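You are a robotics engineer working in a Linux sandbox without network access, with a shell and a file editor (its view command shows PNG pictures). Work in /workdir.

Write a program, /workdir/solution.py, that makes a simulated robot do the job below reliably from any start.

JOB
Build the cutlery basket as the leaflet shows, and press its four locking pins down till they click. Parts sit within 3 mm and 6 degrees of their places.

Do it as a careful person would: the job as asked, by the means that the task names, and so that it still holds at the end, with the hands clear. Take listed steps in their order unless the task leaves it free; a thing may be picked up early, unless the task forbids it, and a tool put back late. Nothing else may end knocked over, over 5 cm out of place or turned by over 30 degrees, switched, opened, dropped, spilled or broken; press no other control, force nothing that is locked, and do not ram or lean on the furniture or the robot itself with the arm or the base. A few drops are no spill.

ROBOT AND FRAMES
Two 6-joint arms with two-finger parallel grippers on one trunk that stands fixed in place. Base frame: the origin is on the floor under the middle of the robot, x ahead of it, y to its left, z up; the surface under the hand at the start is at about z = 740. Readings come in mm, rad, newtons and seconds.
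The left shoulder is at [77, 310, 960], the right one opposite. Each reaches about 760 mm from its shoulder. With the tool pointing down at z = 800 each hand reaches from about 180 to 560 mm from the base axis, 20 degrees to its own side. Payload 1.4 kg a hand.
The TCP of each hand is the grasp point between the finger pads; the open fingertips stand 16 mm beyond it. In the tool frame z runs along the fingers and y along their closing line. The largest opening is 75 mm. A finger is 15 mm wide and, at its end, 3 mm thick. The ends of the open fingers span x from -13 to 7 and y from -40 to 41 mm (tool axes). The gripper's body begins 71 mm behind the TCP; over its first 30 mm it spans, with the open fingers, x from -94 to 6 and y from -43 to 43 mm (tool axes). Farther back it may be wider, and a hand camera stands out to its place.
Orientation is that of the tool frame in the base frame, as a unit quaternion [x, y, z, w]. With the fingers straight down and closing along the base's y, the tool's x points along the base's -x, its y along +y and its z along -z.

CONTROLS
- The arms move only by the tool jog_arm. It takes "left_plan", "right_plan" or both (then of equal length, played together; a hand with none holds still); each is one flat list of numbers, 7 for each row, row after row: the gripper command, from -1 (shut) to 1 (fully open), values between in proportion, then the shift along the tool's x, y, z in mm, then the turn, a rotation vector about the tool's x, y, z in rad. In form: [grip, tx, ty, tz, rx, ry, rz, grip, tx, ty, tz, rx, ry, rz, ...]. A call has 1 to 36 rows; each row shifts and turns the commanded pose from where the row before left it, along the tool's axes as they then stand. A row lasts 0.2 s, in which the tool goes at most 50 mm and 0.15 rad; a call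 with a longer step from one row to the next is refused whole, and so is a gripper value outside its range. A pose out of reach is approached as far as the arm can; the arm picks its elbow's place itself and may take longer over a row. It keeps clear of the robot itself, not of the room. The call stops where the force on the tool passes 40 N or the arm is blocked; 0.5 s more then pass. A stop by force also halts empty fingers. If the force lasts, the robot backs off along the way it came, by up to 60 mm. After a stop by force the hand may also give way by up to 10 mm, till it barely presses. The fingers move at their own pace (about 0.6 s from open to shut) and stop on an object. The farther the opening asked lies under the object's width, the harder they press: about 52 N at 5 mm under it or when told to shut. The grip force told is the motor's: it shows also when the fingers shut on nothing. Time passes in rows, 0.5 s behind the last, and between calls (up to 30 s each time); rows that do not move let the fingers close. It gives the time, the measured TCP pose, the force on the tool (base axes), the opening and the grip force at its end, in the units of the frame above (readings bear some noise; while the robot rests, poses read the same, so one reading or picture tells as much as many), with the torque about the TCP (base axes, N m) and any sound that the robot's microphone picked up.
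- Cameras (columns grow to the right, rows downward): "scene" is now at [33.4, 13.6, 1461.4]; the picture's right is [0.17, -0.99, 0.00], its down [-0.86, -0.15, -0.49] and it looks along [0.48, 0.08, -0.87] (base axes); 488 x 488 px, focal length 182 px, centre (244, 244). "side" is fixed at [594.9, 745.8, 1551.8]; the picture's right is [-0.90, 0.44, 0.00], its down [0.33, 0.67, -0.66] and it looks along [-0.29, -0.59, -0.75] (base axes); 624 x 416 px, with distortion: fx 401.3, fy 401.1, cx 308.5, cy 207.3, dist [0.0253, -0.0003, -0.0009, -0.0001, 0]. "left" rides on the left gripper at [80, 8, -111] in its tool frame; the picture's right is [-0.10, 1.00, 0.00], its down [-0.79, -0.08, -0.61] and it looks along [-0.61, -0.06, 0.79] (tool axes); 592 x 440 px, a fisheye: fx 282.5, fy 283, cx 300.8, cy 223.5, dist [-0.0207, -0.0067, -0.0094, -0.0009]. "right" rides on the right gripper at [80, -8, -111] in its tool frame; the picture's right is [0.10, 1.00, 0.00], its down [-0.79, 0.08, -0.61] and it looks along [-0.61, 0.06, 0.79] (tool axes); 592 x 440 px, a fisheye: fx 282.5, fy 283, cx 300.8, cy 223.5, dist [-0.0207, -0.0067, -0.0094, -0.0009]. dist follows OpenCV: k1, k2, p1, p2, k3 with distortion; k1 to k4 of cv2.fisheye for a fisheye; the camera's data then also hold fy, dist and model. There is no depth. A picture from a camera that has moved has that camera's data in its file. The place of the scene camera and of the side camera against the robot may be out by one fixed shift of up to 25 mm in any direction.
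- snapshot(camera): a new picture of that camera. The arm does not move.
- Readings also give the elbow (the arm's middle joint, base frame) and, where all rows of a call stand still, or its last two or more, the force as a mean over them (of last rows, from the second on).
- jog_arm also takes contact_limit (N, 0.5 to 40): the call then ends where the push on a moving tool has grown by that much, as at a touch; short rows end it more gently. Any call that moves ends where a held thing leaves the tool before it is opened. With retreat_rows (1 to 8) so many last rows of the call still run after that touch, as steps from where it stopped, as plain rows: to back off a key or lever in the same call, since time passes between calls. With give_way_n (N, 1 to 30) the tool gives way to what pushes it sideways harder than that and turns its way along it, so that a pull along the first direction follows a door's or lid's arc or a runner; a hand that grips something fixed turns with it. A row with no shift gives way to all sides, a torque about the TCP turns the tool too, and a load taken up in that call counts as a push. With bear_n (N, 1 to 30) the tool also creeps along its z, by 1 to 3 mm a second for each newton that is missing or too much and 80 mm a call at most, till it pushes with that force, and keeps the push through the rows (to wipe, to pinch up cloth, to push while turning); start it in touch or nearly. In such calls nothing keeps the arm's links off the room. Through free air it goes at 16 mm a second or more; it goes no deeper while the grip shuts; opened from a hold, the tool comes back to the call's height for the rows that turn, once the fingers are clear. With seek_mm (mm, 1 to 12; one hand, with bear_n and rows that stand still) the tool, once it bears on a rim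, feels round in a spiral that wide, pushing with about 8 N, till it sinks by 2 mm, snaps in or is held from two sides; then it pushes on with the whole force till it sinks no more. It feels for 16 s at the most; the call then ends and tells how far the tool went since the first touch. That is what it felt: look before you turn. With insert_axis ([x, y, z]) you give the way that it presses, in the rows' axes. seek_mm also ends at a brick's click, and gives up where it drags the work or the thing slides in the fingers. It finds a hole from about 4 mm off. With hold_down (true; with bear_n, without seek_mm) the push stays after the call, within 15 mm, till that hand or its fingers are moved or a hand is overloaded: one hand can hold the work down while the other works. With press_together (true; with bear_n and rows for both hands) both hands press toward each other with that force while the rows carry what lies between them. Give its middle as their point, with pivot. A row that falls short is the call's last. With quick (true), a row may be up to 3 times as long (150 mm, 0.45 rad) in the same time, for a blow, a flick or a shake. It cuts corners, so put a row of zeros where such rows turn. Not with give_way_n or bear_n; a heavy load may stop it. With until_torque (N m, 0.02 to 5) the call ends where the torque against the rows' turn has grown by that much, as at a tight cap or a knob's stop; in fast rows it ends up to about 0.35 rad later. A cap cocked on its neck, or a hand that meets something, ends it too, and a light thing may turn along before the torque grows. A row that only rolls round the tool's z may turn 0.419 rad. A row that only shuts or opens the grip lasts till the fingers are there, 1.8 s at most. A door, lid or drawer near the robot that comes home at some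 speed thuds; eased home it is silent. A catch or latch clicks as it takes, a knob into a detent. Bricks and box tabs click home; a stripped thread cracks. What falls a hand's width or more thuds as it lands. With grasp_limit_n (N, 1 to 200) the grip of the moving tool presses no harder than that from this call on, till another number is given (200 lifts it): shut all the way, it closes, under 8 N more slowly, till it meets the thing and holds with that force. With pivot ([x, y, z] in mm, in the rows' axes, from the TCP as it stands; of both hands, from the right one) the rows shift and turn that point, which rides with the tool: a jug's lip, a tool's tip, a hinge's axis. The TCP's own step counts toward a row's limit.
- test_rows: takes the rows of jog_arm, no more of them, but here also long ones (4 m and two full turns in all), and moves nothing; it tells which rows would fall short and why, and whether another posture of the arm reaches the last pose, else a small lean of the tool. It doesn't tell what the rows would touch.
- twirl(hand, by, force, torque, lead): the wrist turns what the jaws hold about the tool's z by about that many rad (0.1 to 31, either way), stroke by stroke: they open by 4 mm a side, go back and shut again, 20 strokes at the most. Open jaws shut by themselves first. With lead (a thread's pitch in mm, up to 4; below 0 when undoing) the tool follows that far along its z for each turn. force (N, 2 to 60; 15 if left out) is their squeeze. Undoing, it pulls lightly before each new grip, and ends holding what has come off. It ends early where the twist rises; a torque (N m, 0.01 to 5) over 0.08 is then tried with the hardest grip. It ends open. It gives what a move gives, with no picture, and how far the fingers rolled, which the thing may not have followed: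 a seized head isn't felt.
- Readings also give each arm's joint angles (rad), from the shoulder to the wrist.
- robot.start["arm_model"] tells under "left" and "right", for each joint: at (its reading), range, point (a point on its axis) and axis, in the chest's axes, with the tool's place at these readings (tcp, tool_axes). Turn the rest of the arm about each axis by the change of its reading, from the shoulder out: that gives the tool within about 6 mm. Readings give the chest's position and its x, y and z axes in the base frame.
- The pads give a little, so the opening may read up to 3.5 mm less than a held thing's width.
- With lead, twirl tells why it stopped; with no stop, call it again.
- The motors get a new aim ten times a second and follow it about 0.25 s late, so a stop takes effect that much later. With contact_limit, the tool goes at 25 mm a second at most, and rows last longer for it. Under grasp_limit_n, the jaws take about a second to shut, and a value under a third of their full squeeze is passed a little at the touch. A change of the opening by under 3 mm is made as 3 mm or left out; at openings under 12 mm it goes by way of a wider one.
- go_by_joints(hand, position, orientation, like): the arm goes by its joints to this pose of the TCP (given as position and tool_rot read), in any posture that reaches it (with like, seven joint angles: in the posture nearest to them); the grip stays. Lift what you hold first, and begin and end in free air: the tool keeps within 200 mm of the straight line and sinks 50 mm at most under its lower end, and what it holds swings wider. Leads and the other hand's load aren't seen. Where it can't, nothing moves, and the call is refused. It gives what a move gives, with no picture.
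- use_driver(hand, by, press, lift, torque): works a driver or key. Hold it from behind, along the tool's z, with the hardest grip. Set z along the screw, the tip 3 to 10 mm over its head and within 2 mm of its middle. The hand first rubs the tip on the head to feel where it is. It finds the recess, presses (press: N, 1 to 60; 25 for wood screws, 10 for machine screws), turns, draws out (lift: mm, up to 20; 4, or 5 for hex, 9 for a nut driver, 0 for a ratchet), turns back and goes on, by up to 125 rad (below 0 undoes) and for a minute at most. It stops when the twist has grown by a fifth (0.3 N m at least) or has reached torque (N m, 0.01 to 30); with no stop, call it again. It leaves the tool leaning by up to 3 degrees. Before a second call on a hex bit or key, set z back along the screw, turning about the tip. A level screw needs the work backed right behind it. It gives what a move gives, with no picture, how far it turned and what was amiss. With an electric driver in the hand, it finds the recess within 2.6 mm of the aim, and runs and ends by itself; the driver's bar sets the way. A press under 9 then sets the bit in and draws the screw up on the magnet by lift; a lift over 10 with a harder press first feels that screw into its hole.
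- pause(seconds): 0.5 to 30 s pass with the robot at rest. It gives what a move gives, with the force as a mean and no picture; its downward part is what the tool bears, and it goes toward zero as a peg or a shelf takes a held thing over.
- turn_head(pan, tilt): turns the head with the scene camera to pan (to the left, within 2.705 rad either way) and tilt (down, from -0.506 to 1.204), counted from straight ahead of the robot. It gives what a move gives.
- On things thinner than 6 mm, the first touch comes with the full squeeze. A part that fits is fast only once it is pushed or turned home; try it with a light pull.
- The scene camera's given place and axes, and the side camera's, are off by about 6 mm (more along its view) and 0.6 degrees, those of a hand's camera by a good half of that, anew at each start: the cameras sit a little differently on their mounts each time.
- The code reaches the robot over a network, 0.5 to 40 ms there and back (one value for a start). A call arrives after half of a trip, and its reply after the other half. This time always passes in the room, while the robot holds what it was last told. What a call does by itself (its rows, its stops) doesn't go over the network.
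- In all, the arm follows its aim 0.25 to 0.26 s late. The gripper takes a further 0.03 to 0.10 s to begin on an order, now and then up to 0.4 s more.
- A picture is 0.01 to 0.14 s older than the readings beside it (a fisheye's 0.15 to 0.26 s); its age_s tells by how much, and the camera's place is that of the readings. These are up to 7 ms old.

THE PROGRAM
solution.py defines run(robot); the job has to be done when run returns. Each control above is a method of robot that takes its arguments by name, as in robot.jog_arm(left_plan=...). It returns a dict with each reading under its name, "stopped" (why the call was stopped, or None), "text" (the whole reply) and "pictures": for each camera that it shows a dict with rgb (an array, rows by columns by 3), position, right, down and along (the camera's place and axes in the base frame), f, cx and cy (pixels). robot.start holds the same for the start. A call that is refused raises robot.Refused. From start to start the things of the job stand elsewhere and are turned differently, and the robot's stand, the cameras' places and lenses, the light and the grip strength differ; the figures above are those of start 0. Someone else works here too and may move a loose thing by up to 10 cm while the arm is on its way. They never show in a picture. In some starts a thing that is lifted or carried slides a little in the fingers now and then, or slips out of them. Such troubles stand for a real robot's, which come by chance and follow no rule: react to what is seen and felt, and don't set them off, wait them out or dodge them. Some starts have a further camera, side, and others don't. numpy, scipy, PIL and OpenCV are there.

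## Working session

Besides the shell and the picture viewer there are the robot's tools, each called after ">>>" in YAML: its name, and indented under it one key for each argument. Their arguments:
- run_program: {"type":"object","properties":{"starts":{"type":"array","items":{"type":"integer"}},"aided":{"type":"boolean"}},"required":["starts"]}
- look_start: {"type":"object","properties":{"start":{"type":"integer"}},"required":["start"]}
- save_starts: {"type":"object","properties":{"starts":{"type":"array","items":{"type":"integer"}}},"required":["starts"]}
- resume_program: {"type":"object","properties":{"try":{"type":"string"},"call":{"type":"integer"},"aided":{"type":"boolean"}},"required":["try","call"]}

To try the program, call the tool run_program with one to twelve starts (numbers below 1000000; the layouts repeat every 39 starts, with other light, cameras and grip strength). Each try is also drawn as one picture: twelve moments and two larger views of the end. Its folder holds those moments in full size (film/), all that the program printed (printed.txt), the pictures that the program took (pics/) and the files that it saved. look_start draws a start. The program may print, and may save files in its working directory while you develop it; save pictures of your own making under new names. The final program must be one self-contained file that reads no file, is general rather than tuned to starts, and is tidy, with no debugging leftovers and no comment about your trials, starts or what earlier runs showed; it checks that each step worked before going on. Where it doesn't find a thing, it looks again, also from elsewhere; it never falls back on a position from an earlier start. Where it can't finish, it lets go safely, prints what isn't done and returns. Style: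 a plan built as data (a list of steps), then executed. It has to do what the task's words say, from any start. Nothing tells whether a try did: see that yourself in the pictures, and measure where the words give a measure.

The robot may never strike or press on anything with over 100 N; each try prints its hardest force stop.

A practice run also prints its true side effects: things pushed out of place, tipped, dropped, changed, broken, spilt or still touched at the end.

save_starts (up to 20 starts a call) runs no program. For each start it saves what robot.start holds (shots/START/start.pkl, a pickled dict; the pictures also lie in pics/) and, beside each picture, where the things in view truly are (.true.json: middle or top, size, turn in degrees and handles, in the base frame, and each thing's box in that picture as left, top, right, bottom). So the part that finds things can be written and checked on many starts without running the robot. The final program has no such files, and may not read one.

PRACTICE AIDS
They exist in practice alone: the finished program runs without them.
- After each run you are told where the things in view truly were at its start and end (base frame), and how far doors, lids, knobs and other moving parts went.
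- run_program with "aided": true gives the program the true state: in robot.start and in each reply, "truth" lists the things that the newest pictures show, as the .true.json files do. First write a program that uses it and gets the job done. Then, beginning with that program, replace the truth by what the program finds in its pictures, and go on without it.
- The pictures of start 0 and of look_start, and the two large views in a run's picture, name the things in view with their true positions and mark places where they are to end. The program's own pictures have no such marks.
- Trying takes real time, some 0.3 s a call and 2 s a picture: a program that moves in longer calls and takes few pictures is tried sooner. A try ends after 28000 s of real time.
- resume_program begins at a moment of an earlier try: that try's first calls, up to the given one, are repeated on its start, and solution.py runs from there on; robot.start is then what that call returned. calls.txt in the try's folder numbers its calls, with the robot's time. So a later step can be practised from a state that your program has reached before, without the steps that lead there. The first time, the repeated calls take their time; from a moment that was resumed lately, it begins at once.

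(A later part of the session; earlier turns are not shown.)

```bash
cd /workdir; cat src/h_grips.py src/g_plan.py
```

```text
# ---------------------------------------------------------------- grips and seats

PAD_X, HOVER = -3.0, 35.0
STANCE_SHARES = np.array([(3, 0, 0), (1.5, 1.5, 0), (0, 3, 0), (0, 2, 1), (0, 1, 2), (0, 0, 3)]) / 3


def pinch(point, tilt, reach, yaw=0.0):
    """The tool's pose with the pads round a point, which lies so far beyond the TCP."""
    return at(*point, yaw) @ turned(tilt * Y) @ DOWN @ at(-PAD_X, 0, -reach)


def spins(count):
    return np.array([at(yaw=yaw) for yaw in np.arange(count) * 2 * np.pi / count])


class Handling:
    """How a kind of thing is held and fitted.

    grips: tool poses in its frame, each with a cost, the width that the pads hold, and the opening
    for coming and going.  turns: the turns that leave it looking the same.  lift: how far it comes
    straight up.  points: what has to meet its seat.  spots: where to press to bring each of those
    down."""

    def __init__(self, grips, turns, lift, points, spots):
        self.grips, self.costs, self.widths, self.gaps = (np.array(column) for column in zip(*grips))
        self.turns, self.upright_turns, self.flat = turns, turns[turns[:, 2, 2] > 0], len(turns) == 2
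        self.points, self.spots = np.array(points, float), np.array(spots, float)
        self.lift = lift


def divider_handling(half, notches, height):
    """A divider is held by its top edge.  One that lies flat is pinched from notch to end, or from notch to notch."""
    plate, body, grips = Shape(DARK), gripper_balls("right", 24)[-38:], []
    plate.solid((-half, -9, 0), (half, 9, DIVIDER_HIGH))
    for x, tilt, bite in combos(np.arange(-96, 97, 12), np.arange(-45, 46, 15), (12, 22)):
        grip = pinch((x, 0, DIVIDER_HIGH - bite), tilt * DEG, 6)
        if abs(x) < half - 28 and (Solids([(plate, np.eye(4))]).distance(apply(grip, body[:, :3])) - body[:, 3]).min() > 6:
            grips.append((grip, (x / 60) ** 2 + (tilt / 28) ** 2 + (22 - bite) / 5, DIVIDER_THICK, 24))
    for a, b in np.reshape([-half, *np.add.outer(notches, (-NOTCH / 2, NOTCH / 2)).ravel(), half], (-1, 2)):
        at_end = half in (-a, b)
        for yaw, tilt, reach in combos((-90, 90), np.arange(-45, 46, 15), (9, 13, 16)):
            if reach < 16 or abs(tilt) > 20:
                grip = at((a + b) / 2, 0, height) @ turned(90 * DEG * X) @ pinch(0 * Z, tilt * DEG, reach, yaw * DEG)
                grips.append((grip, 6 - 3 * at_end + (tilt / 22) ** 2 + (reach - 9) / 3, b - a, b - a + 2.6 + 0.8 * at_end))
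    return Handling(grips, spins(2), 45, [(-half, 0, 0), (half, 0, 0)], [(30 - half, 0, DIVIDER_HIGH), (half - 30, 0, DIVIDER_HIGH)])


def frame_handling(wall, height, reach, longs, shorts, gap, lift):
    """Basket and rail are held by a long or a short wall, as near to its middle as can be."""
    x, y = BASKET_HALF - wall / 2
    places = [((u, sign * y, height), 0, u) for u in longs for sign in (-1, 1)]
    places += [((sign * x, u, height), np.pi / 2, np.hypot(u, 45)) for u in shorts for sign in (-1, 1)]
    grips = [(pinch(place, tilt * DEG, reach, yaw) @ at(z=-abs(tilt) / 9), (off / 50) ** 2 + (tilt / 28) ** 2, wall, gap)
             for place, yaw, off in places for tilt in range(-45, 46, 15)]
    return Handling(grips, spins(2), lift, np.insert(CORNERS, 2, 0, axis=1), np.insert(np.sign(CORNERS) * (100, y), 2, RAIL_HIGH, axis=1))


def post_handling():
    grips = [(pinch((0, 0, z), tilt * DEG, reach), (tilt / 35) ** 2 + (reach / 9) ** 2 + abs(z - 10) / 20 + 12 / (gap - 24), 2 * POST_RADIUS, gap)
             for tilt in np.unique(np.outer((-1, 1), (0, 15, 30, 40, 50, 60, 65, 70, 75, 80, 85, 90)))
             for z in (0, 10, 16) for reach in (2, 8, 12) for gap in (28, 32, 42)]
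    return Handling(grips, np.vstack([spins(24), spins(24) @ turned(np.pi * X)]), 40, [-POST_LONG / 2 * Z], [POST_LONG / 2 * Z])


def pin_handling():
    """A pin is held by its head or, where that can't be reached, by its shaft."""
    grips = [(pinch((0, 0, PIN_LONG - 8), tilt * DEG, reach), (tilt / 35) ** 2 + (reach / 6) ** 2 + 12 / (gap - 24) - 1.7, 2 * HEAD_RADIUS, gap)
             for tilt in range(-90, 91, 10) for reach in (6, 11) for gap in (30, 40)]
    head, fingers = Solids([(rod_shape(HEAD_RADIUS, PIN_LONG - HEAD_HIGH, PIN_LONG), np.eye(4))]), gripper_balls("right", 2 * PIN_RADIUS)
    for z, tilt, reach in combos((12, 35, 60), np.arange(-165, 166, 15), (7, 13)):
        grip = pinch((0, 0, z), tilt * DEG, reach)
        if (head.distance(apply(grip, fingers[:, :3])) - fingers[:, 3]).min() > 4:
            grips.append((grip, 5 + (reach / 8) ** 2 + abs(z - 60) / 25 + abs(abs(tilt) - 90) / 60, 2 * PIN_RADIUS, 22))
    return Handling(grips, spins(24), 55, [0 * Z], [PIN_LONG * Z])


HANDLING = {
    "long divider": divider_handling(LONG_HALF, SHORT_SLOTS, DIVIDER_HIGH - 20),
    "short divider": divider_handling(SHORT_HALF, LONG_SLOTS, 20),
    "post": post_handling(),
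    "rail": frame_handling(RAIL_BAR, 7, 11, range(-80, 81, 20), range(-40, 41, 20), 32, 120),
    "pin": pin_handling(),
    "basket": frame_handling(RIBBED_WALL, BASKET_HIGH - 16, 4, (-34, 34), (0,), 36, 40),
}


@dataclass
class Seat:
    """Where the fingers leave a thing: its pose on another thing or, with none, in the base frame.

    It slides in by depth and is caught after catch of that; then it still stands proud by so much.
    The toll is what it costs to take the thing on from there.  A seat with a taker lies in
    the air: that arm takes the thing over."""
    base: Thing
    offset: np.ndarray
    depth: float = 0.0
    catch: float = 0.0
    proud: float = 0.0
    toll: float = 0.0
    taker: Arm = None
    onward: list = None

    @property
    def pose(self):
        return self.base.pose @ self.offset if self.base else self.offset

    def misfit(self, thing):
        """How far each of a thing's points lies from its final place."""
        way, local = HANDLING[thing.kind], inverse(self.pose) @ thing.pose
        poses = way.turns @ local if way.flat else local @ way.turns
        offsets = apply(poses, way.points) - way.points + self.proud * Z
        return offsets[norm(offsets).max(-1).argmin()]

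    def holds(self, thing):
        """Whether the thing is in the seat, if not all the way."""
        misfit = self.misfit(thing)
        return not thing.hand and norm(misfit[:, :2]).max() < 5 and -8 < misfit[:, 2].min() < self.proud + max(self.depth - 4, 8)


def seat_of(thing):
    """The place where a thing now rests, as a seat to put it back in."""
    if thing.base is None:
        return Seat(None, thing.pose)
    return Seat(thing.base, inverse(thing.base.pose) @ thing.pose, min(HANDLING[thing.kind].lift, 55) - 20, 7)


class Stances:
    """The ways for an arm to have a thing at a pose, and to come down on it from a height.

    costs holds one value for each grip and turn.  Bystanders must not come between the fingers."""

    def __init__(self, arm, pose, turns, grips, gaps, height, solids, shunned=(), bystanders=None):
        self.arm, self.gaps, self.solids, self.known = arm, np.array(gaps), solids.near(pose[:3, 3], 480), {}
        self.bystanders = bystanders and bystanders.near(pose[:3, 3], 200)
        self.poses = pose @ turns @ grips[:, None]
        extremes = gripper_balls(arm.side, 0)[-38:]
        hopeful = (apply(self.poses, extremes[:, :3])[..., 2] - extremes[:, 3]).min(-1) > TABLE
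        hopeful[hopeful] = solve_joints(arm.side, self.poses[hopeful])[1] > -0.05
        hopeful &= abs(self.poses[..., 2, 1]) < 0.6
        self.joints, self.costs = np.zeros(hopeful.shape + (3, 6)), np.full(hopeful.shape, np.inf)
        if hopeful.any():
            joints, margins = arm.joints_for(raised(self.poses[hopeful][:, None], np.array([0, 22, height])))
            self.joints[hopeful] = joints
            self.costs[hopeful] = np.where(margins.min(-1) > LEAST_MARGIN - 0.012 * arm.world.daring, awkwardness(joints, margins).mean(-1), np.inf)
        self.costs += 8 * self.poses[..., 2, 1] ** 2
        for tool in shunned:
            self.costs += 4 * np.exp(-5 * ((self.poses - tool)[..., :3, :3] ** 2).sum((-1, -2)))

    def best(self, grip):
        """The best turn for a grip, and its cost; a light brush against something is dear but allowed."""
        def tightness(index):
            gap = clearance(self.arm, STANCE_SHARES @ self.joints[grip][index], self.gaps[grip], self.solids).min(-1)
            if self.bystanders:
                gap = np.minimum(gap, clearance(self.arm, self.joints[grip][index][:, 0], 0, self.bystanders))
            return np.where(gap > -3.6 - 3 * self.arm.world.daring, 3 / np.clip(gap, 0.8, 12) + 5 * np.maximum(0.8 - gap, 0), np.inf)
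        if grip not in self.known:
            index, cost = cheapest(self.costs[grip], tightness, batch=8)
            self.known[grip] = (index[0] if index else None), cost
        return self.known[grip]


@dataclass
class Errand:
    """An arm takes a thing, turned so, with a grip, to a seat."""
    cost: float
    arm: Arm
    thing: Thing
    turn: np.ndarray
    grip: np.ndarray
    width: float
    gap: float
    seat: Seat


def lift_for(world, thing):
    """How far a thing has to come straight up; a divider may stand deep in the basket."""
    lift = HANDLING[thing.kind].lift
    if "divider" in thing.kind:
        lifted = apply(thing.pose, thing.shape.balls()[:, :3]) + lift * Z
        lift += 40 * (Solids([(basket.shape, basket.pose) for basket in world.of("basket")]).distance(lifted).min() < 8)
    return lift


def best_errand(world, arms, things, seats, limit=np.inf):
    """The easiest way for one of the arms to get one of some things of a kind to one of the seats, or None."""
    way, best = HANDLING[things[0].kind], None
    for arm, thing in itertools.product(arms, things):
        ignored = [hand for hand in world.hands if hand is not thing.hand] + [thing] * ("divider" in thing.kind)
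        picks = Stances(arm, thing.pose, way.turns, way.grips, way.gaps, max(lift_for(world, thing), HOVER + 15),
                        world.solids(ignored), thing.misses, world.solids([*ignored, thing]))
        for seat in [seat for seat in seats if seat.taker is not arm and picks.costs.min() < limit]:
            places = Stances(arm, seat.pose, way.upright_turns, way.grips, way.gaps, seat.depth + HOVER,
                             world.solids([*world.hands, thing]))
            costs = way.costs + seat.toll
            bounds = costs + picks.costs.min(1) + places.costs.min(1)
            for grip in np.argsort(bounds):
                if bounds[grip] >= limit:
                    break
                turn, cost = picks.best(grip)
                if costs[grip] + cost + places.costs[grip].min() < limit:
                    cost += costs[grip] + places.best(grip)[1]
                    if cost < limit:
                        best = Errand(cost, arm, thing, way.turns[turn], way.grips[grip], way.widths[grip], way.gaps[grip], seat)
                        limit = cost
    return best


def reach_costs(arm, way, poses, height):
    """For each of some poses of a thing and each grip, the cost of the easiest turn; obstacles are left out."""
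    tools = poses[:, None, None] @ way.turns[::1 if way.flat else 2] @ way.grips[:, None]
    return np.max([awkwardness(*solve_joints(arm.side, moved(tools, z * Z))) for z in (0, height)], 0).min(-1)


# ---------------------------------------------------------------- planning

DOWN = turned(np.pi * Y)
LEAST_MARGIN = 0.07
SIGHT = unit([-0.22, 0, 0.97])


def arm_balls(arm, joints, opening, cargo=()):
    """Centres and radii of balls that cover the gripper, the wrist and the things given with their poses in the tool."""
    balls = np.vstack([gripper_balls(arm.side, opening)] + [
        np.column_stack([apply(pose, shape.balls()[:, :3]), shape.balls()[:, 3]]) for shape, pose in cargo])
    _, points, hinges = chain(arm.side, joints)
    elbow, wrist, centre = (points[..., i, :] for i in (2, 3, 4))
    links = [centre + 65 * arm.outward * hinges[..., 4, :], *(wrist + share * (elbow - wrist) for share in (0, 0.3, 0.6, 0.9))]
    return np.concatenate([apply(arm.tool_at(joints), balls[:, :3]), np.stack(links, -2)], -2), np.append(balls[:, 3], [50] * 5)


def clearance(arm, joints, opening, solids, cargo=()):
    """The least gap between the arm and the table, the solids or its own upper arm, for each posture."""
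    centres, radii = arm_balls(arm, joints, opening, cargo)
    points = chain(arm.side, joints)[1]
    offsets, upper = centres[..., :-4, :] - points[..., 1:2, :], unit(points[..., 2:3, :] - points[..., 1:2, :])
    own = norm(offsets - np.clip(dot(offsets, upper), 0, UPPER_ARM)[..., None] * upper) - 45 - radii[:-4]
    return np.minimum((np.minimum(solids.distance(centres), centres[..., 2] - TABLE) - radii).min(-1), own.min(-1))


def awkwardness(joints, margin):
    """The cost of a posture: near the joints' ends, stretched out or with the wrist bent far, the arm works less well."""
    cost = (0.25 / np.maximum(margin, 0.01) + 20 * np.maximum(0.9 - joints[..., 2], 0) ** 2
            + 0.15 * joints[..., 5] ** 2 + 0.8 * (joints[..., 4] - np.pi / 2) ** 2)
    return np.where(margin > 0.03, cost, np.inf)


def cheapest(costs, extra_cost, most=400, batch=20):
    """The index with the least sum of a known cost and one that is dear to work out, and that sum."""
    order = np.argsort(costs, axis=None)[:most]
    best, least = None, np.inf
    for first in range(0, len(order), batch):
        some = order[first:first + batch]
        some = some[costs.flat[some] < least]
        if not len(some):
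            break
        sums = costs.flat[some] + extra_cost(np.unravel_index(some, costs.shape))
        if sums.min() < least:
            best, least = np.unravel_index(some[sums.argmin()], costs.shape), sums.min()
    return best, least


def way_to(arm, goal, solids, cargo=(), room=18.0):
    """Joint angles that lead to those of the goal and keep clear of everything."""
    def escapes(joints):
        pose = forward(arm.side, joints)
        inward = unit((sided(arm.side, at(*SHOULDER)) - pose)[:3, 3] * [1, 1, 0])
        poses = [frame(rot(pitch * np.cross(Z, inward)) @ pose[:3, :3], pose[:3, 3] + up * Z + back * inward)
                 for up, back, pitch in combos((0, 45, 100, 170), (-50, 0, 70, 150), (0, 0.4))]
        options, margins = solve_joints(arm.side, np.array(poses))
        return np.vstack([joints, options[margins > 0.04]])

    def length(a, b):
        return norm((a - b) * [400, 400, 300, 200, 200, 100])

    ends = np.array([arm.joints, goal])
    gaps = clearance(arm, ends, arm.gap, solids, cargo)

    def shortfall(a, b):
        path = np.linspace(a, b, 2 + int(length(a, b) / 22))
        places = forward(arm.side, path)[:, None, :3, 3]
        needed = np.minimum(room, (gaps - 3 + 0.12 * norm(places - forward(arm.side, ends)[:, :3, 3])).min(1))
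        return max(0.0, (needed - clearance(arm, path, arm.gap, solids, cargo)).max())

    firsts, lasts = escapes(arm.joints), escapes(goal)
    lengths = length(arm.joints, firsts)[:, None] + length(firsts[:, None], lasts) + length(lasts, goal)
    known, best = {}, (np.inf, None)
    for i, j in zip(*np.unravel_index(np.argsort(lengths, axis=None), lengths.shape)):
        legs = (((i, None), arm.joints, firsts[i]), ((None, j), lasts[j], goal), ((i, j), firsts[i], lasts[j]))
        worst = 0.0
        for key, a, b in legs:
            if worst < best[0] and len(known) < 260:
                known[key] = known[key] if key in known else shortfall(a, b)
            worst = max(worst, known.get(key, np.inf))
        if worst < best[0]:
            best = worst, np.vstack([np.linspace(a, b, 12)[1:] for _, a, b in (legs[0], legs[2], legs[1])])
        if worst == 0:
            break
    if best[0] > 0.6 * room:
        raise Trouble(f"the {arm.side} arm finds no free way")
    return best[1]


def vantage(arm, target, solids, cargo, distance, steepness=90 * DEG, keep_off=None, wish=None):
    """Joint angles at which the hand's camera looks at a place from about this far and this steeply."""
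    tilts, headings, rolls, spans = combos(np.arange(0, 76, 12) * DEG, np.arange(0, 360, 24) * DEG,
                                           np.arange(0, 360, 30) * DEG, np.array([0.85, 1, 1.2, 1.5, 1.9]) * distance).T
    axes = rot(tilts[:, None] * np.stack([np.cos(headings), np.sin(headings), 0 * tilts], -1)) @ rot(rolls[:, None] * Z) @ DOWN[:3, :3]
    sights = axes @ SIGHT
    eyes = target - spans[:, None] * sights
    poses = frame(axes, eyes - axes @ arm.mount[:3, 3])
    joints, margins = solve_joints(arm.side, poses)
    costs = (awkwardness(joints, margins) + 6 * np.log(spans / distance) ** 2 + 6 * (np.arcsin(-sights[:, 2]) - steepness) ** 2
             + 0.3 * norm(joints - arm.joints) + (wish(sights) if wish else 0))

    def extra_cost(index):
        joints, margin = arm.joints_for(poses[index])
        gap = clearance(arm, joints, arm.gap, solids, cargo)
        if keep_off:
            gap = np.minimum(gap, clearance(arm, joints, arm.gap, keep_off) - 15)
        hidden = [solids.hide(eye, (target + 0.25 * (eye - target))[None])[0] for eye in eyes[index]]
        return np.where((margin > LEAST_MARGIN) & (gap > 28 - 3 * arm.world.daring), 3.0 * np.array(hidden), np.inf)

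    best, _ = cheapest(costs, extra_cost, 1200)
    return None if best is None else arm.joints_for(poses[best])[0]
```

```bash
cd /workdir; cat src/e_find.py
```

```text
# ---------------------------------------------------------------- finding things

CARRIERS = ("basket", "rail tray", "divider tray")
CELL = 4.0
FIELD = np.stack(np.meshgrid(np.arange(60, 900, CELL), np.arange(-740, 700, CELL), [0.0], indexing="ij"), -1)[:, :, 0]


def coloured(view, colour):
    """1 where a picture has the colour, -1 where it hasn't, 0 where it can't tell."""
    top = view.rgb.max(-1)
    if colour == WHITE:
        share = (view.rgb.min(-1) > 0.62 * top) & (top > 0.6 * np.percentile(top[view.free > 0], 97))
    else:
        share = tint(view.rgb, colour) > {BLUE: 0.25, YELLOW: 0.38, RED: 0.45}[colour] * top + 5
    return (2 * cv2.morphologyEx(share.astype(np.float32), cv2.MORPH_CLOSE, np.ones((3, 3))) - 1) * view.free


def footprint(view, colour, heights):
    """A map of the table: where a picture shows the colour at all of these heights."""
    image = coloured(view, colour)
    return np.min([view.sample(image, view.pixels(FIELD + (TABLE + z) * Z)) for z in heights], 0)


def best_places(chart, template, yaws, most=3):
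    """Where a template (a function of x and y) fits a map best."""
    span = np.arange(-48, 49) * CELL
    u, v = np.meshgrid(span, span, indexing="ij")
    scores = []
    for yaw in yaws:
        kernel = template(u * np.cos(yaw) + v * np.sin(yaw), v * np.cos(yaw) - u * np.sin(yaw)).astype(np.float32)
        kernel /= 2 * np.where(kernel > 0, kernel[kernel > 0].sum(), -kernel[kernel < 0].sum())
        scores.append(cv2.filter2D(chart.astype(np.float32), -1, kernel, borderType=cv2.BORDER_CONSTANT))
    scores, places = np.array(scores), []
    for _ in range(most):
        k, i, j = np.unravel_index(scores.argmax(), scores.shape)
        places.append((scores[k, i, j], at(*FIELD[i, j, :2], TABLE, yaws[k])))
        scores[:, norm(FIELD - FIELD[i, j]) < 40] = -1
    return places


def band(half, inner, outer):
    """A template: an oblong's border of some width, with nothing just outside or inside of it."""
    def template(x, y):
        depth = np.minimum(half[0] - abs(x), half[1] - abs(y))
        return np.select([depth < -outer, depth < 0, depth < inner, depth < inner + outer], [0, -1, 1, -1])
    return template


def basket_guesses(view):
    chart, template = footprint(view, BLUE, (6, 35, 66)), band(BASKET_HALF, 110, 24)
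    return [place for yaw in (0, 90) for place in best_places(chart, template, (yaw + np.arange(-45, 45, 3)) * DEG, 1)]


def rail_guesses(view):
    chart = footprint(view, BLUE, (TRAY_FLOOR + RAIL_HIGH - 3,))
    places = best_places(chart, band(BASKET_HALF + 1, RAIL_BAR + 2, 14), np.arange(-90, 90, 2) * DEG, 2)
    return [(score, moved(pose, TRAY_FLOOR * Z)) for score, pose in places]


def divider_guesses(view):
    """The two yellow dividers stand side by side; the guess is for the one next to the tray's middle."""
    def template(x, y):
        off = np.minimum(abs(y), abs(y - CLIP_ROWS[0] + CLIP_ROWS[1]))
        return np.select([(off < 5) & (abs(x) < 130), (off < 35) & (abs(x) < 160) & ((off > 10) | (abs(x) > 138))], [1, -1])
    places = best_places(footprint(view, YELLOW, (30, 52, 74)), template, np.arange(-40, 40, 2) * DEG, 1)
    return [(score, moved(pose, TRAY_FLOOR * Z)) for score, pose in places]


def leaflet_guesses(view):
    """The sheet is brighter than what lies round it."""
    shape, light = SHAPES["leaflet"], np.log(view.rgb.min(-1) + 20)
    places = combos(np.arange(450, 850, 7), np.arange(-350, 250, 14), np.arange(-6, 7, 3) * DEG)
    poses = frame(rot(places[:, 2:] * Z) @ rot(LEAFLET_LEAN * Y), np.insert(places[:, :2], 2, TABLE + 7.5, axis=1))
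    edges = shape.edges[::2]
    inside, outside = (view.pixels(apply(poses, edges[:, :3] + way * edges[:, 9:12])) for way in (-5, 6))
    seen = view.sample(view.free, inside) * view.sample(view.free, outside)
    scores = (seen * np.clip(view.sample(light, inside) - view.sample(light, outside), -0.3, 0.3)).sum(1) / (0.3 * len(edges))
    return [(scores.max(), poses[scores.argmax()])]


GUESSES = {"basket": basket_guesses, "rail": rail_guesses, "long divider": divider_guesses, "leaflet": leaflet_guesses}


def discover(world, views, thing):
    """Puts a thing where the pictures show it best, and tells whether they do."""
    sigmas = doubts(16, 0.2, 0.0005, 0.05) if thing.kind != "leaflet" else np.array([14, 20, 8, 0.03, 0.02, 0.03])
    guesses = []
    for view in views:
        view.hand.recall(view)
        guesses += [(score, pose, view) for score, pose in GUESSES[thing.kind](view)]
    trials = []
    for score, pose, view in sorted(guesses, key=lambda guess: -guess[0])[:8]:
        world.put(thing, pose, sigmas)
        trials.append((score + world.backing([view], [thing]), pose, view))
    score, pose, view = max(trials, key=lambda trial: trial[0])
    world.put(thing, pose, sigmas)
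    world.see(view, [thing])
    return score > 0.93


def is_twin(shape, pose, known):
    """Whether a known thing of the same shape fills much of that room."""
    return (Solids([other for other in known if other[0] is shape]).distance(apply(pose, shape.balls()[:, :3])) < 4).mean() > 0.3


def sweep(world, views, thing, seat, reach):
    """Tries a thing at all depths of a seat, or at places round it, and tells whether it is found."""
    last, base, trials = thing.pose, thing.base, []
    sigmas = doubts(12, 0.2, 0.0005, 0.06) if thing.kind in CARRIERS else doubts(4 + reach / 12, 3, 0.05, 0.04)
    heights = [0] if reach else np.arange(-seat.proud, seat.depth + 1, 8)
    for shift in combos(*[np.arange(-reach, reach + 1, 26)] * 2, heights):
        if norm(shift[:2]) < reach + 15:
            world.put(thing, moved(seat.pose, shift), sigmas)
            for view in sorted(views, key=lambda view: norm(view.pixels(thing.place) - view.centre))[:1 if reach else 3]:
                view.hand.recall(view)
                fit = world.match_thing(view, thing, least=1)
                pose = nudged(thing.pose, fit.step)
                trials.append((merit([fit]) * (not is_twin(thing.shape, pose, world.placed([thing, *world.hands]))), pose))
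    scores = []
    for hint, pose in sorted(trials, key=lambda trial: -trial[0])[:4]:
        world.put(thing, pose, sigmas / 3)
        scores.append((hint and world.backing(views, [rider for rider in world.family(thing) if rider is thing or not rider.lost]), pose))
    score, pose = max(scores, key=lambda trial: trial[0])
    if score > 0.5:
        last, base = pose, seat.base if norm(pose[:2, 3] - seat.pose[:2, 3]) < 12 else None
    world.put(thing, last, sigmas / 3, base)
    return score > 0.5


def try_shape(views, shape, pose, sigmas, others):
    """Fits a shape to the nearest of some pictures; gives how well they bear it out, and its pose."""
    views = sorted((view for view in views if view.sample(view.free, view.pixels(pose[:3, 3])) > 0.5),
                   key=lambda view: norm(view.pose[:3, 3] - pose[:3, 3]))[:5]
    for shrink in (1, 0.5):
        cov = np.diag((shrink * sigmas) ** 2)
        for view in views:
            fit = view.fit(shape, pose, cov + EDGE_DOUBT * 9, others)
            if fit.points >= 12 and fit.support > 0.3:
                soften = np.linalg.inv(np.eye(6) + 9 * fit.weight @ EDGE_DOUBT)
                cov = np.linalg.solve(np.eye(6) + cov @ soften @ fit.weight, cov)
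                pose = nudged(pose, cov @ soften @ fit.pull)
    return 0.92 * merit([view.fit(shape, pose, 4 * EDGE_DOUBT, others) for view in views]), pose


def directions(tilts, most):
    """Unit vectors spread evenly at some angles off the vertical."""
    return np.array([rot(yaw * Z) @ rot(tilt * Y) @ Z for tilt in tilts
                     for yaw in np.linspace(0, 2 * np.pi, 1 + int(most * np.sin(tilt)), endpoint=False)])


def post_outlines(count=40):
    """A post's outline from 0 to 90 degrees off its axis: places and tangents, the eye lying toward its x and z."""
    shape, outlines = SHAPES["post"], []
    for angle in np.linspace(0, np.pi / 2, 10):
        eye = 300 * rot(angle * Y) @ Z
        rows = shape.outline(eye)
        rows = rows[~Solids([(shape, np.eye(4))]).hide(eye, rows[:, :3] + 0.4 * rows[:, 6:9] + eye / 200, -0.1)]
        rows = rows[np.argsort(np.arctan2(rows[:, :3] @ np.cross(Y, eye) / 300, rows[:, 1]))]
        lengths = np.cumsum(norm(np.cross(rows[:, 3:6], unit(eye))))
        outlines.append(rows[np.searchsorted(lengths, (np.arange(count) + 0.5) / count * lengths[-1]), :6])
    return np.array(outlines, np.float32)


POST_OUTLINES, POST_DOUBT = post_outlines(), doubts(1.5, 3, 0.08, 0.001)


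def unexplained(view, known, others):
    """The free part of a picture, less the edges of the known things."""
    mask = view.free.copy()
    for shape, pose in known:
        for pixel, normal in zip(*view.outline(shape, pose, others, view.free)[:2]):
            ends = np.rint(pixel + np.outer((-4, 4), normal[::-1] * [1, -1])).astype(int)
            cv2.line(mask, *map(tuple, ends.tolist()), 0, 3)
    return mask


class Clues:
    """The edges in a picture that no known thing accounts for, and its plain grey parts."""

    def __init__(self, view, known, others):
        self.view, self.eye = view, view.pose[:3, 3]
        logs = np.log(cv2.GaussianBlur(view.rgb, (0, 0), 0.5) + 20)
        dx, dy = (cv2.Sobel(logs, cv2.CV_32F, *order, scale=0.125) for order in ((1, 0), (0, 1)))
        xx, xy, yy = dot(dx, dx), dot(dx, dy), dot(dy, dy)
        size = np.sqrt(xx + yy) + 1e-6
        across = np.arctan2(2 * xy, xx - yy) / 2
        pixels, across = np.dstack(np.indices(size.shape)[::-1]), np.dstack([np.cos(across), np.sin(across)])
        beside = {step: view.sample(size, pixels + step * across) for step in (-2.5, -1, 1, 2.5)}
        edge = np.clip((size - (beside[-2.5] + beside[2.5]) / 2 - 0.007) / 0.018, 0, 1)
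        edge *= (size >= np.maximum(beside[-1], beside[1])) * unexplained(view, known, others)
        self.field = 2.4 * cv2.GaussianBlur(np.dstack([(xx - yy) / size ** 2 * edge, 2 * xy / size ** 2 * edge, edge]), (0, 0), 1.0)
        self.grey = np.clip((0.36 - np.ptp(view.rgb, axis=-1) / (view.rgb.max(-1) + 20)) / 0.1, 0, 1) * view.free
        self.seen = cv2.erode(view.free, np.ones((21, 21)))
        self.busy = cv2.blur(edge * cv2.dilate(self.grey, np.ones((5, 5))), (31, 31)) * self.seen

    def support(self, centres, axes):
        """How much of a post's outline shows, for each of many poses."""
        sight = unit(self.eye - centres)
        cos = dot(axes, sight)
        axes = axes * np.where(cos < 0, -1, 1)[..., None]
        side = unit(np.cross(axes, sight))
        pixel = self.view.pixels(centres)
        slopes = np.stack([self.view.pixels(centres + way) - pixel for way in np.eye(3)], -2)
        steps = (np.stack([np.cross(side, axes), side, axes], -2) @ slopes).astype(np.float32)
        outline = POST_OUTLINES[np.rint(np.arccos(np.minimum(abs(cos), 1)) / (10 * DEG)).astype(int)]
        pixel = pixel[..., None, :].astype(np.float32)
        field, run = self.view.sample(self.field, pixel + outline[..., :3] @ steps), outline[..., 3:] @ steps
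        x, y = run[..., 0], run[..., 1]
        aligned = (field[..., 0] * (y * y - x * x) - field[..., 1] * 2 * x * y) / (x * x + y * y + 1e-9)
        inside = self.view.sample(self.grey, pixel + combos((0,), (-6, 6), (-18, 0, 18)) @ steps)
        parts = np.maximum(2.5 * aligned - 1.5 * field[..., 2], 0).reshape(x.shape[:-1] + (8, -1)).mean(-1)
        return (np.sqrt(parts).mean(-1) * inside.mean(-1)) ** 2

    def guesses(self, low, high, others, most=14):
        """Posts that would explain the picture, taking one end to rest on the table."""
        spots = combos(np.arange(low[0], high[0], 2.5), np.arange(low[1], high[1], 2.5), [TABLE + 26])
        spots = spots[self.view.sample(self.busy, self.view.pixels(spots)) > 0.025]
        spots = spots[~others.hide(self.eye, spots)]
        axes = directions(np.arange(0, 91, 13) * DEG, 30)
        scores = np.vstack([np.zeros((0, len(axes)))] + [self.support(spots[i:i + 200, None], axes) for i in range(0, len(spots), 200)])
        axes = axes[scores.argmax(1)]
        best = peaks(scores.max(1), spots, axes, most)
        return spots[best], axes[best]


def peaks(scores, centres, axes, most):
    """The best of some posts, none of which overlap."""
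    scores, chosen = scores.copy(), []
    while len(chosen) < most and scores.max(initial=0) > 0.05:
        chosen.append(scores.argmax())
        way = centres - centres[chosen[-1]]
        scores[(norm(way) < 24) & (norm(np.cross(way, axes[chosen[-1]])) < 11)] = 0
    return np.array(chosen, int)


def post_guesses(views, low, high, known, most=12):
    """Poses at which several pictures agree on a post."""
    others = Solids(known)
    clues = [Clues(view, known, others) for view in views]
    centres, axes, sights = [], [], []
    for each in clues:
        spots, ways = each.guesses(low, high, others)
        sight = (each.eye - spots) / (each.eye - spots)[:, 2:]
        centres.append(spots + sight * (TABLE + rest_height(ways) - spots[:, 2])[:, None])
        axes.append(ways)
        sights.append(sight)
    centres, axes, sights = map(np.vstack, (centres, axes, sights))
    seen = np.array([each.view.sample(each.seen, each.view.pixels(centres)) * ~others.hide(each.eye, centres) for each in clues])
    dice, rows = np.random.default_rng(0), np.arange(len(centres))
    for spread in np.geomspace(1, 0.15, 8):
        shake = spread * dice.normal(size=(8, 70)) * (np.arange(70) > 0)
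        tried_axes = unit(axes[:, None] + 0.12 * shake[:3].T)
        tried = centres[:, None] + 1.2 * shake[3:6].T + 4 * shake[6][:, None] * axes[:, None] + 9 * shake[7][:, None] * sights[:, None]
        scores = sum(each.support(tried, tried_axes) * sees[:, None] for each, sees in zip(clues, seen)) / (seen.sum(0)[:, None] + 0.7)
        above = tried[..., 2] - TABLE - rest_height(tried_axes)
        scores *= (above > -4) & (above < 25)
        centres, axes = tried[rows, scores.argmax(1)], tried_axes[rows, scores.argmax(1)]
    scores = scores.max(1) * (others.distance(centres) > 7)
    return [(scores[i], along(axes[i], centres[i])) for i in peaks(scores, centres, axes, most)]


def rest_height(axes):
    """How high a post's middle is over what its lowest point rests on."""
    sin, cos = norm(axes[..., :2]), abs(axes[..., 2])
    return np.maximum(POST_LONG / 2 * cos + (SPIGOT_RADIUS - 1.5) * sin, SHOULDER_AT * cos + POST_RADIUS * sin)


def find_posts(kind, views, low, high, known):
    """The loose posts in a part of the table, each with a score, the likeliest first."""
    found, kept = [], []
    for hint, guess in post_guesses(views, low, high, known):
        score, pose = try_shape(views, SHAPES[kind], guess, POST_DOUBT, Solids(known))
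        found.append((hint + score, pose))
    for score, pose in sorted(found, key=lambda pair: -pair[0]):
        if Solids([(SHAPES[kind], other) for _, other in kept]).distance(apply(pose, np.outer((-22, 0, 22), Z))).min() > 5:
            kept.append((score, pose))
    return kept


def find_pins(kind, views, low, high, known):
    """The likeliest loose pin, with a score: its red head is found first, then the way of its shaft."""
    others, shape, head = Solids(known), SHAPES[kind], PIN_LONG - HEAD_HIGH / 2
    spots = combos(np.arange(low[0], high[0], 4), np.arange(low[1], high[1], 4), np.arange(TABLE + 12, TABLE + 150, 5))
    votes = np.array([view.sample(cv2.blur(coloured(view, RED), (7, 7)), view.pixels(spots)) for view in views])
    spots, votes = spots[votes.max(0) > 0.3], votes[:, votes.max(0) > 0.3]
    scores = (votes * [~others.hide(view.pose[:3, 3], spots, 2) for view in views]).sum(0) * (others.distance(spots) > 6)

    def backing(pose, sigmas):
        return evidence([view.fit(shape, pose, np.diag(sigmas ** 2), others) for view in views])

    guesses, trials = [], []
    for _ in range(2):
        if scores.max(initial=0) > 0.8:
            near = norm(spots - spots[scores.argmax()]) < 25
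            spot, scores = spots[near & (scores > 0.85 * scores.max())].mean(0), scores * ~near
            poses = along(directions(np.arange(5, 120, 13) * DEG, 28), spot) @ at(z=-head)
            shafts = apply(poses, np.outer(np.linspace(2, 70, 8), Z))
            guesses += list(poses[(np.minimum(others.distance(shafts), shafts[..., 2] - TABLE) > -6).all(1)])
    for pose in sorted(guesses, key=lambda pose: -backing(pose, doubts(4, 2, 0.06, 0.001)))[:10]:
        for shrink in (1, 0.6):
            score, pose = try_shape(views, shape, pose, shrink * doubts(5, 3, 0.08, 0.001), others)
        if not is_twin(shape, pose, known):
            trials.append((0.25 + score, pose))
    return sorted(trials, key=lambda trial: -backing(trial[1], doubts(0.5, 0.5, 0.005, 0.001)))[:1]


def strength_of(view, colour):
    """How much of a colour a picture has, whatever the light."""
    if colour == WHITE:
        return 0.5 * np.log(view.rgb.min(-1) / 20 + 1)
    return np.maximum(tint(view.rgb, colour), 0) / (view.rgb.max(-1) + 25)


def straight_edges(view, image, mask):
    """The sight lines to both ends of each straight edge in an image."""
    span = np.arange(-400, 401) / view.focal[0]
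    flat = view.sample(image, view.project(np.dstack([*np.meshgrid(span, span), np.ones((len(span),) * 2)])))
    lines = cv2.createLineSegmentDetector().detect(np.clip(190 * flat, 0, 255).astype(np.uint8))[0]
    ends = unit(np.insert(span[0] + np.reshape([] if lines is None else lines, (-1, 2, 2)) / view.focal[0], 2, 1, axis=2))
    free = view.sample(mask, view.project(np.linspace(ends[:, 0], ends[:, 1], 7))).mean(0) > 0.7
    return ends[free & (angle_between(ends[:, 0], ends[:, 1]) > 0.07)] @ view.pose[:3, :3].T


def lines_in_space(eyes, sights, low, high, others, most=16):
    """The lines that account for most of the straight edges of several pictures: a point and a direction each."""
    normals, lengths = unit(np.cross(sights[:, 0], sights[:, 1])), angle_between(sights[:, 0], sights[:, 1])
    i, j = np.nonzero((norm(eyes[:, None] - eyes) > 30) & (abs(normals @ normals.T) < 0.985) & (lengths[:, None] > lengths))
    ends = eyes[j, None] + sights[j] * (dot(eyes[i] - eyes[j], normals[i])[:, None] / dot(sights[j], normals[i, None]))[..., None]
    points, ways = ends.mean(1), unit(ends[:, 1] - ends[:, 0])
    keep = ((points > (*low, TABLE - 4)) & (points < (*high, TABLE + 190))).all(1) & (abs(ways[:, 2]) < 0.7)
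    keep &= angle_between(points - eyes[i], sights[i].mean(1)) < 0.7 * lengths[i]
    keep[keep] = others.distance(ends[keep]).mean(1) > 1
    points, ways = points[keep], ways[keep]
    offsets = points[:, None] - eyes
    astray = abs(dot(unit(np.cross(offsets, ways[:, None]))[:, :, None], sights)).max(-1)
    votes, lines = lengths * np.exp(-(astray / 0.008) ** 2) * (angle_between(offsets, sights.mean(1)) < 0.6), []
    while len(lines) < most and votes.any():
        best = votes.sum(1).argmax()
        lines.append((points[best], ways[best]))
        votes *= np.where(votes[best] > 0.2 * lengths, 0.4, 1)
        votes[(norm(np.cross(points - points[best], ways[best])) < 4) & (abs(ways @ ways[best]) > 0.995)] = 0
    return lines


# A flat thing's face: its frame, its half size, and how far to both sides of its border the colours are compared.
FACES = {"long divider": (at(z=DIVIDER_HIGH / 2) @ turned(90 * DEG * X), np.array([LONG_HALF, DIVIDER_HIGH / 2]), 5),
         "short divider": (at(z=DIVIDER_HIGH / 2) @ turned(90 * DEG * X), np.array([SHORT_HALF, DIVIDER_HIGH / 2]), 5),
         "rail": (at(z=RAIL_HIGH / 2), BASKET_HALF, 10)}


def find_flat(kind, views, low, high, known):
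    """The likeliest pose of a fallen divider or rail, with a score: its face is swung round straight edges in the pictures."""
    shape, others, (face, half, width) = SHAPES[kind], Solids(known), FACES[kind]
    images, masks = [strength_of(view, shape.colour) for view in views], [unexplained(view, known, others) for view in views]
    sights = list(map(straight_edges, views, images, masks))
    eyes = np.repeat([view.pose[:3, 3] for view in views], list(map(len, sights)), axis=0)
    border, guesses = Shape(shape.colour), []
    border.oblong(0 * Z, half, step=16)
    probes = border.edges[:, :3] + np.multiply.outer((-width, 0, width), border.edges[:, 9:12])
    swings = turned(np.outer(np.arange(0, 360, 5) * DEG, X)) @ at(y=half[1])
    for point, way in lines_in_space(eyes, np.vstack(sights), low, high, others):
        poses = moved(along(way, point) @ turned(-90 * DEG * Y) @ swings, np.outer(np.arange(-half[0], half[0], 7), way)[:, None])
        poses = poses.reshape(-1, 4, 4)
        rim = apply(poses, probes[1, ::3])
        poses = poses[(rim[..., 2].min(1) > TABLE - 8) & ((others.distance(rim) < 0).mean(1) < 0.3)]
        scores = np.zeros(len(poses))
        for view, image, mask in zip(views, images, masks):
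            inside, edge, outside = (view.pixels(apply(poses, ring)) for ring in probes)
            contrast = np.clip((view.sample(image, inside) - view.sample(image, outside)) / 0.15, -0.3, 1)
            scores += (contrast * view.sample(mask, edge) * view.sample(view.free, outside)).mean(1)
        guesses += [(scores[k], poses[k]) for k in np.argsort(-scores)[:1]]
    trials = []
    for (_, guess), flip in itertools.product(sorted(guesses, key=lambda guess: -guess[0])[:7], (0, np.pi)):
        pose = guess @ turned(flip * X) @ inverse(face)
        if pose[2, 2] > -0.8:
            for shrink in (1, 0.5):
                score, pose = try_shape(views, shape, pose, shrink * doubts(4, 4, 0.06, 0.04), others)
            centres = apply(pose, shape.balls()[:, :3])
            if -4 < np.minimum(others.distance(centres), centres[:, 2] - TABLE).min() < 26 and not is_twin(shape, pose, known):
                trials.append((0.1 + score, pose))
    return sorted(trials, key=lambda trial: -trial[0])[:1]


FINDERS = {"post": find_posts, "pin": find_pins, **dict.fromkeys(FACES, find_flat)}
```

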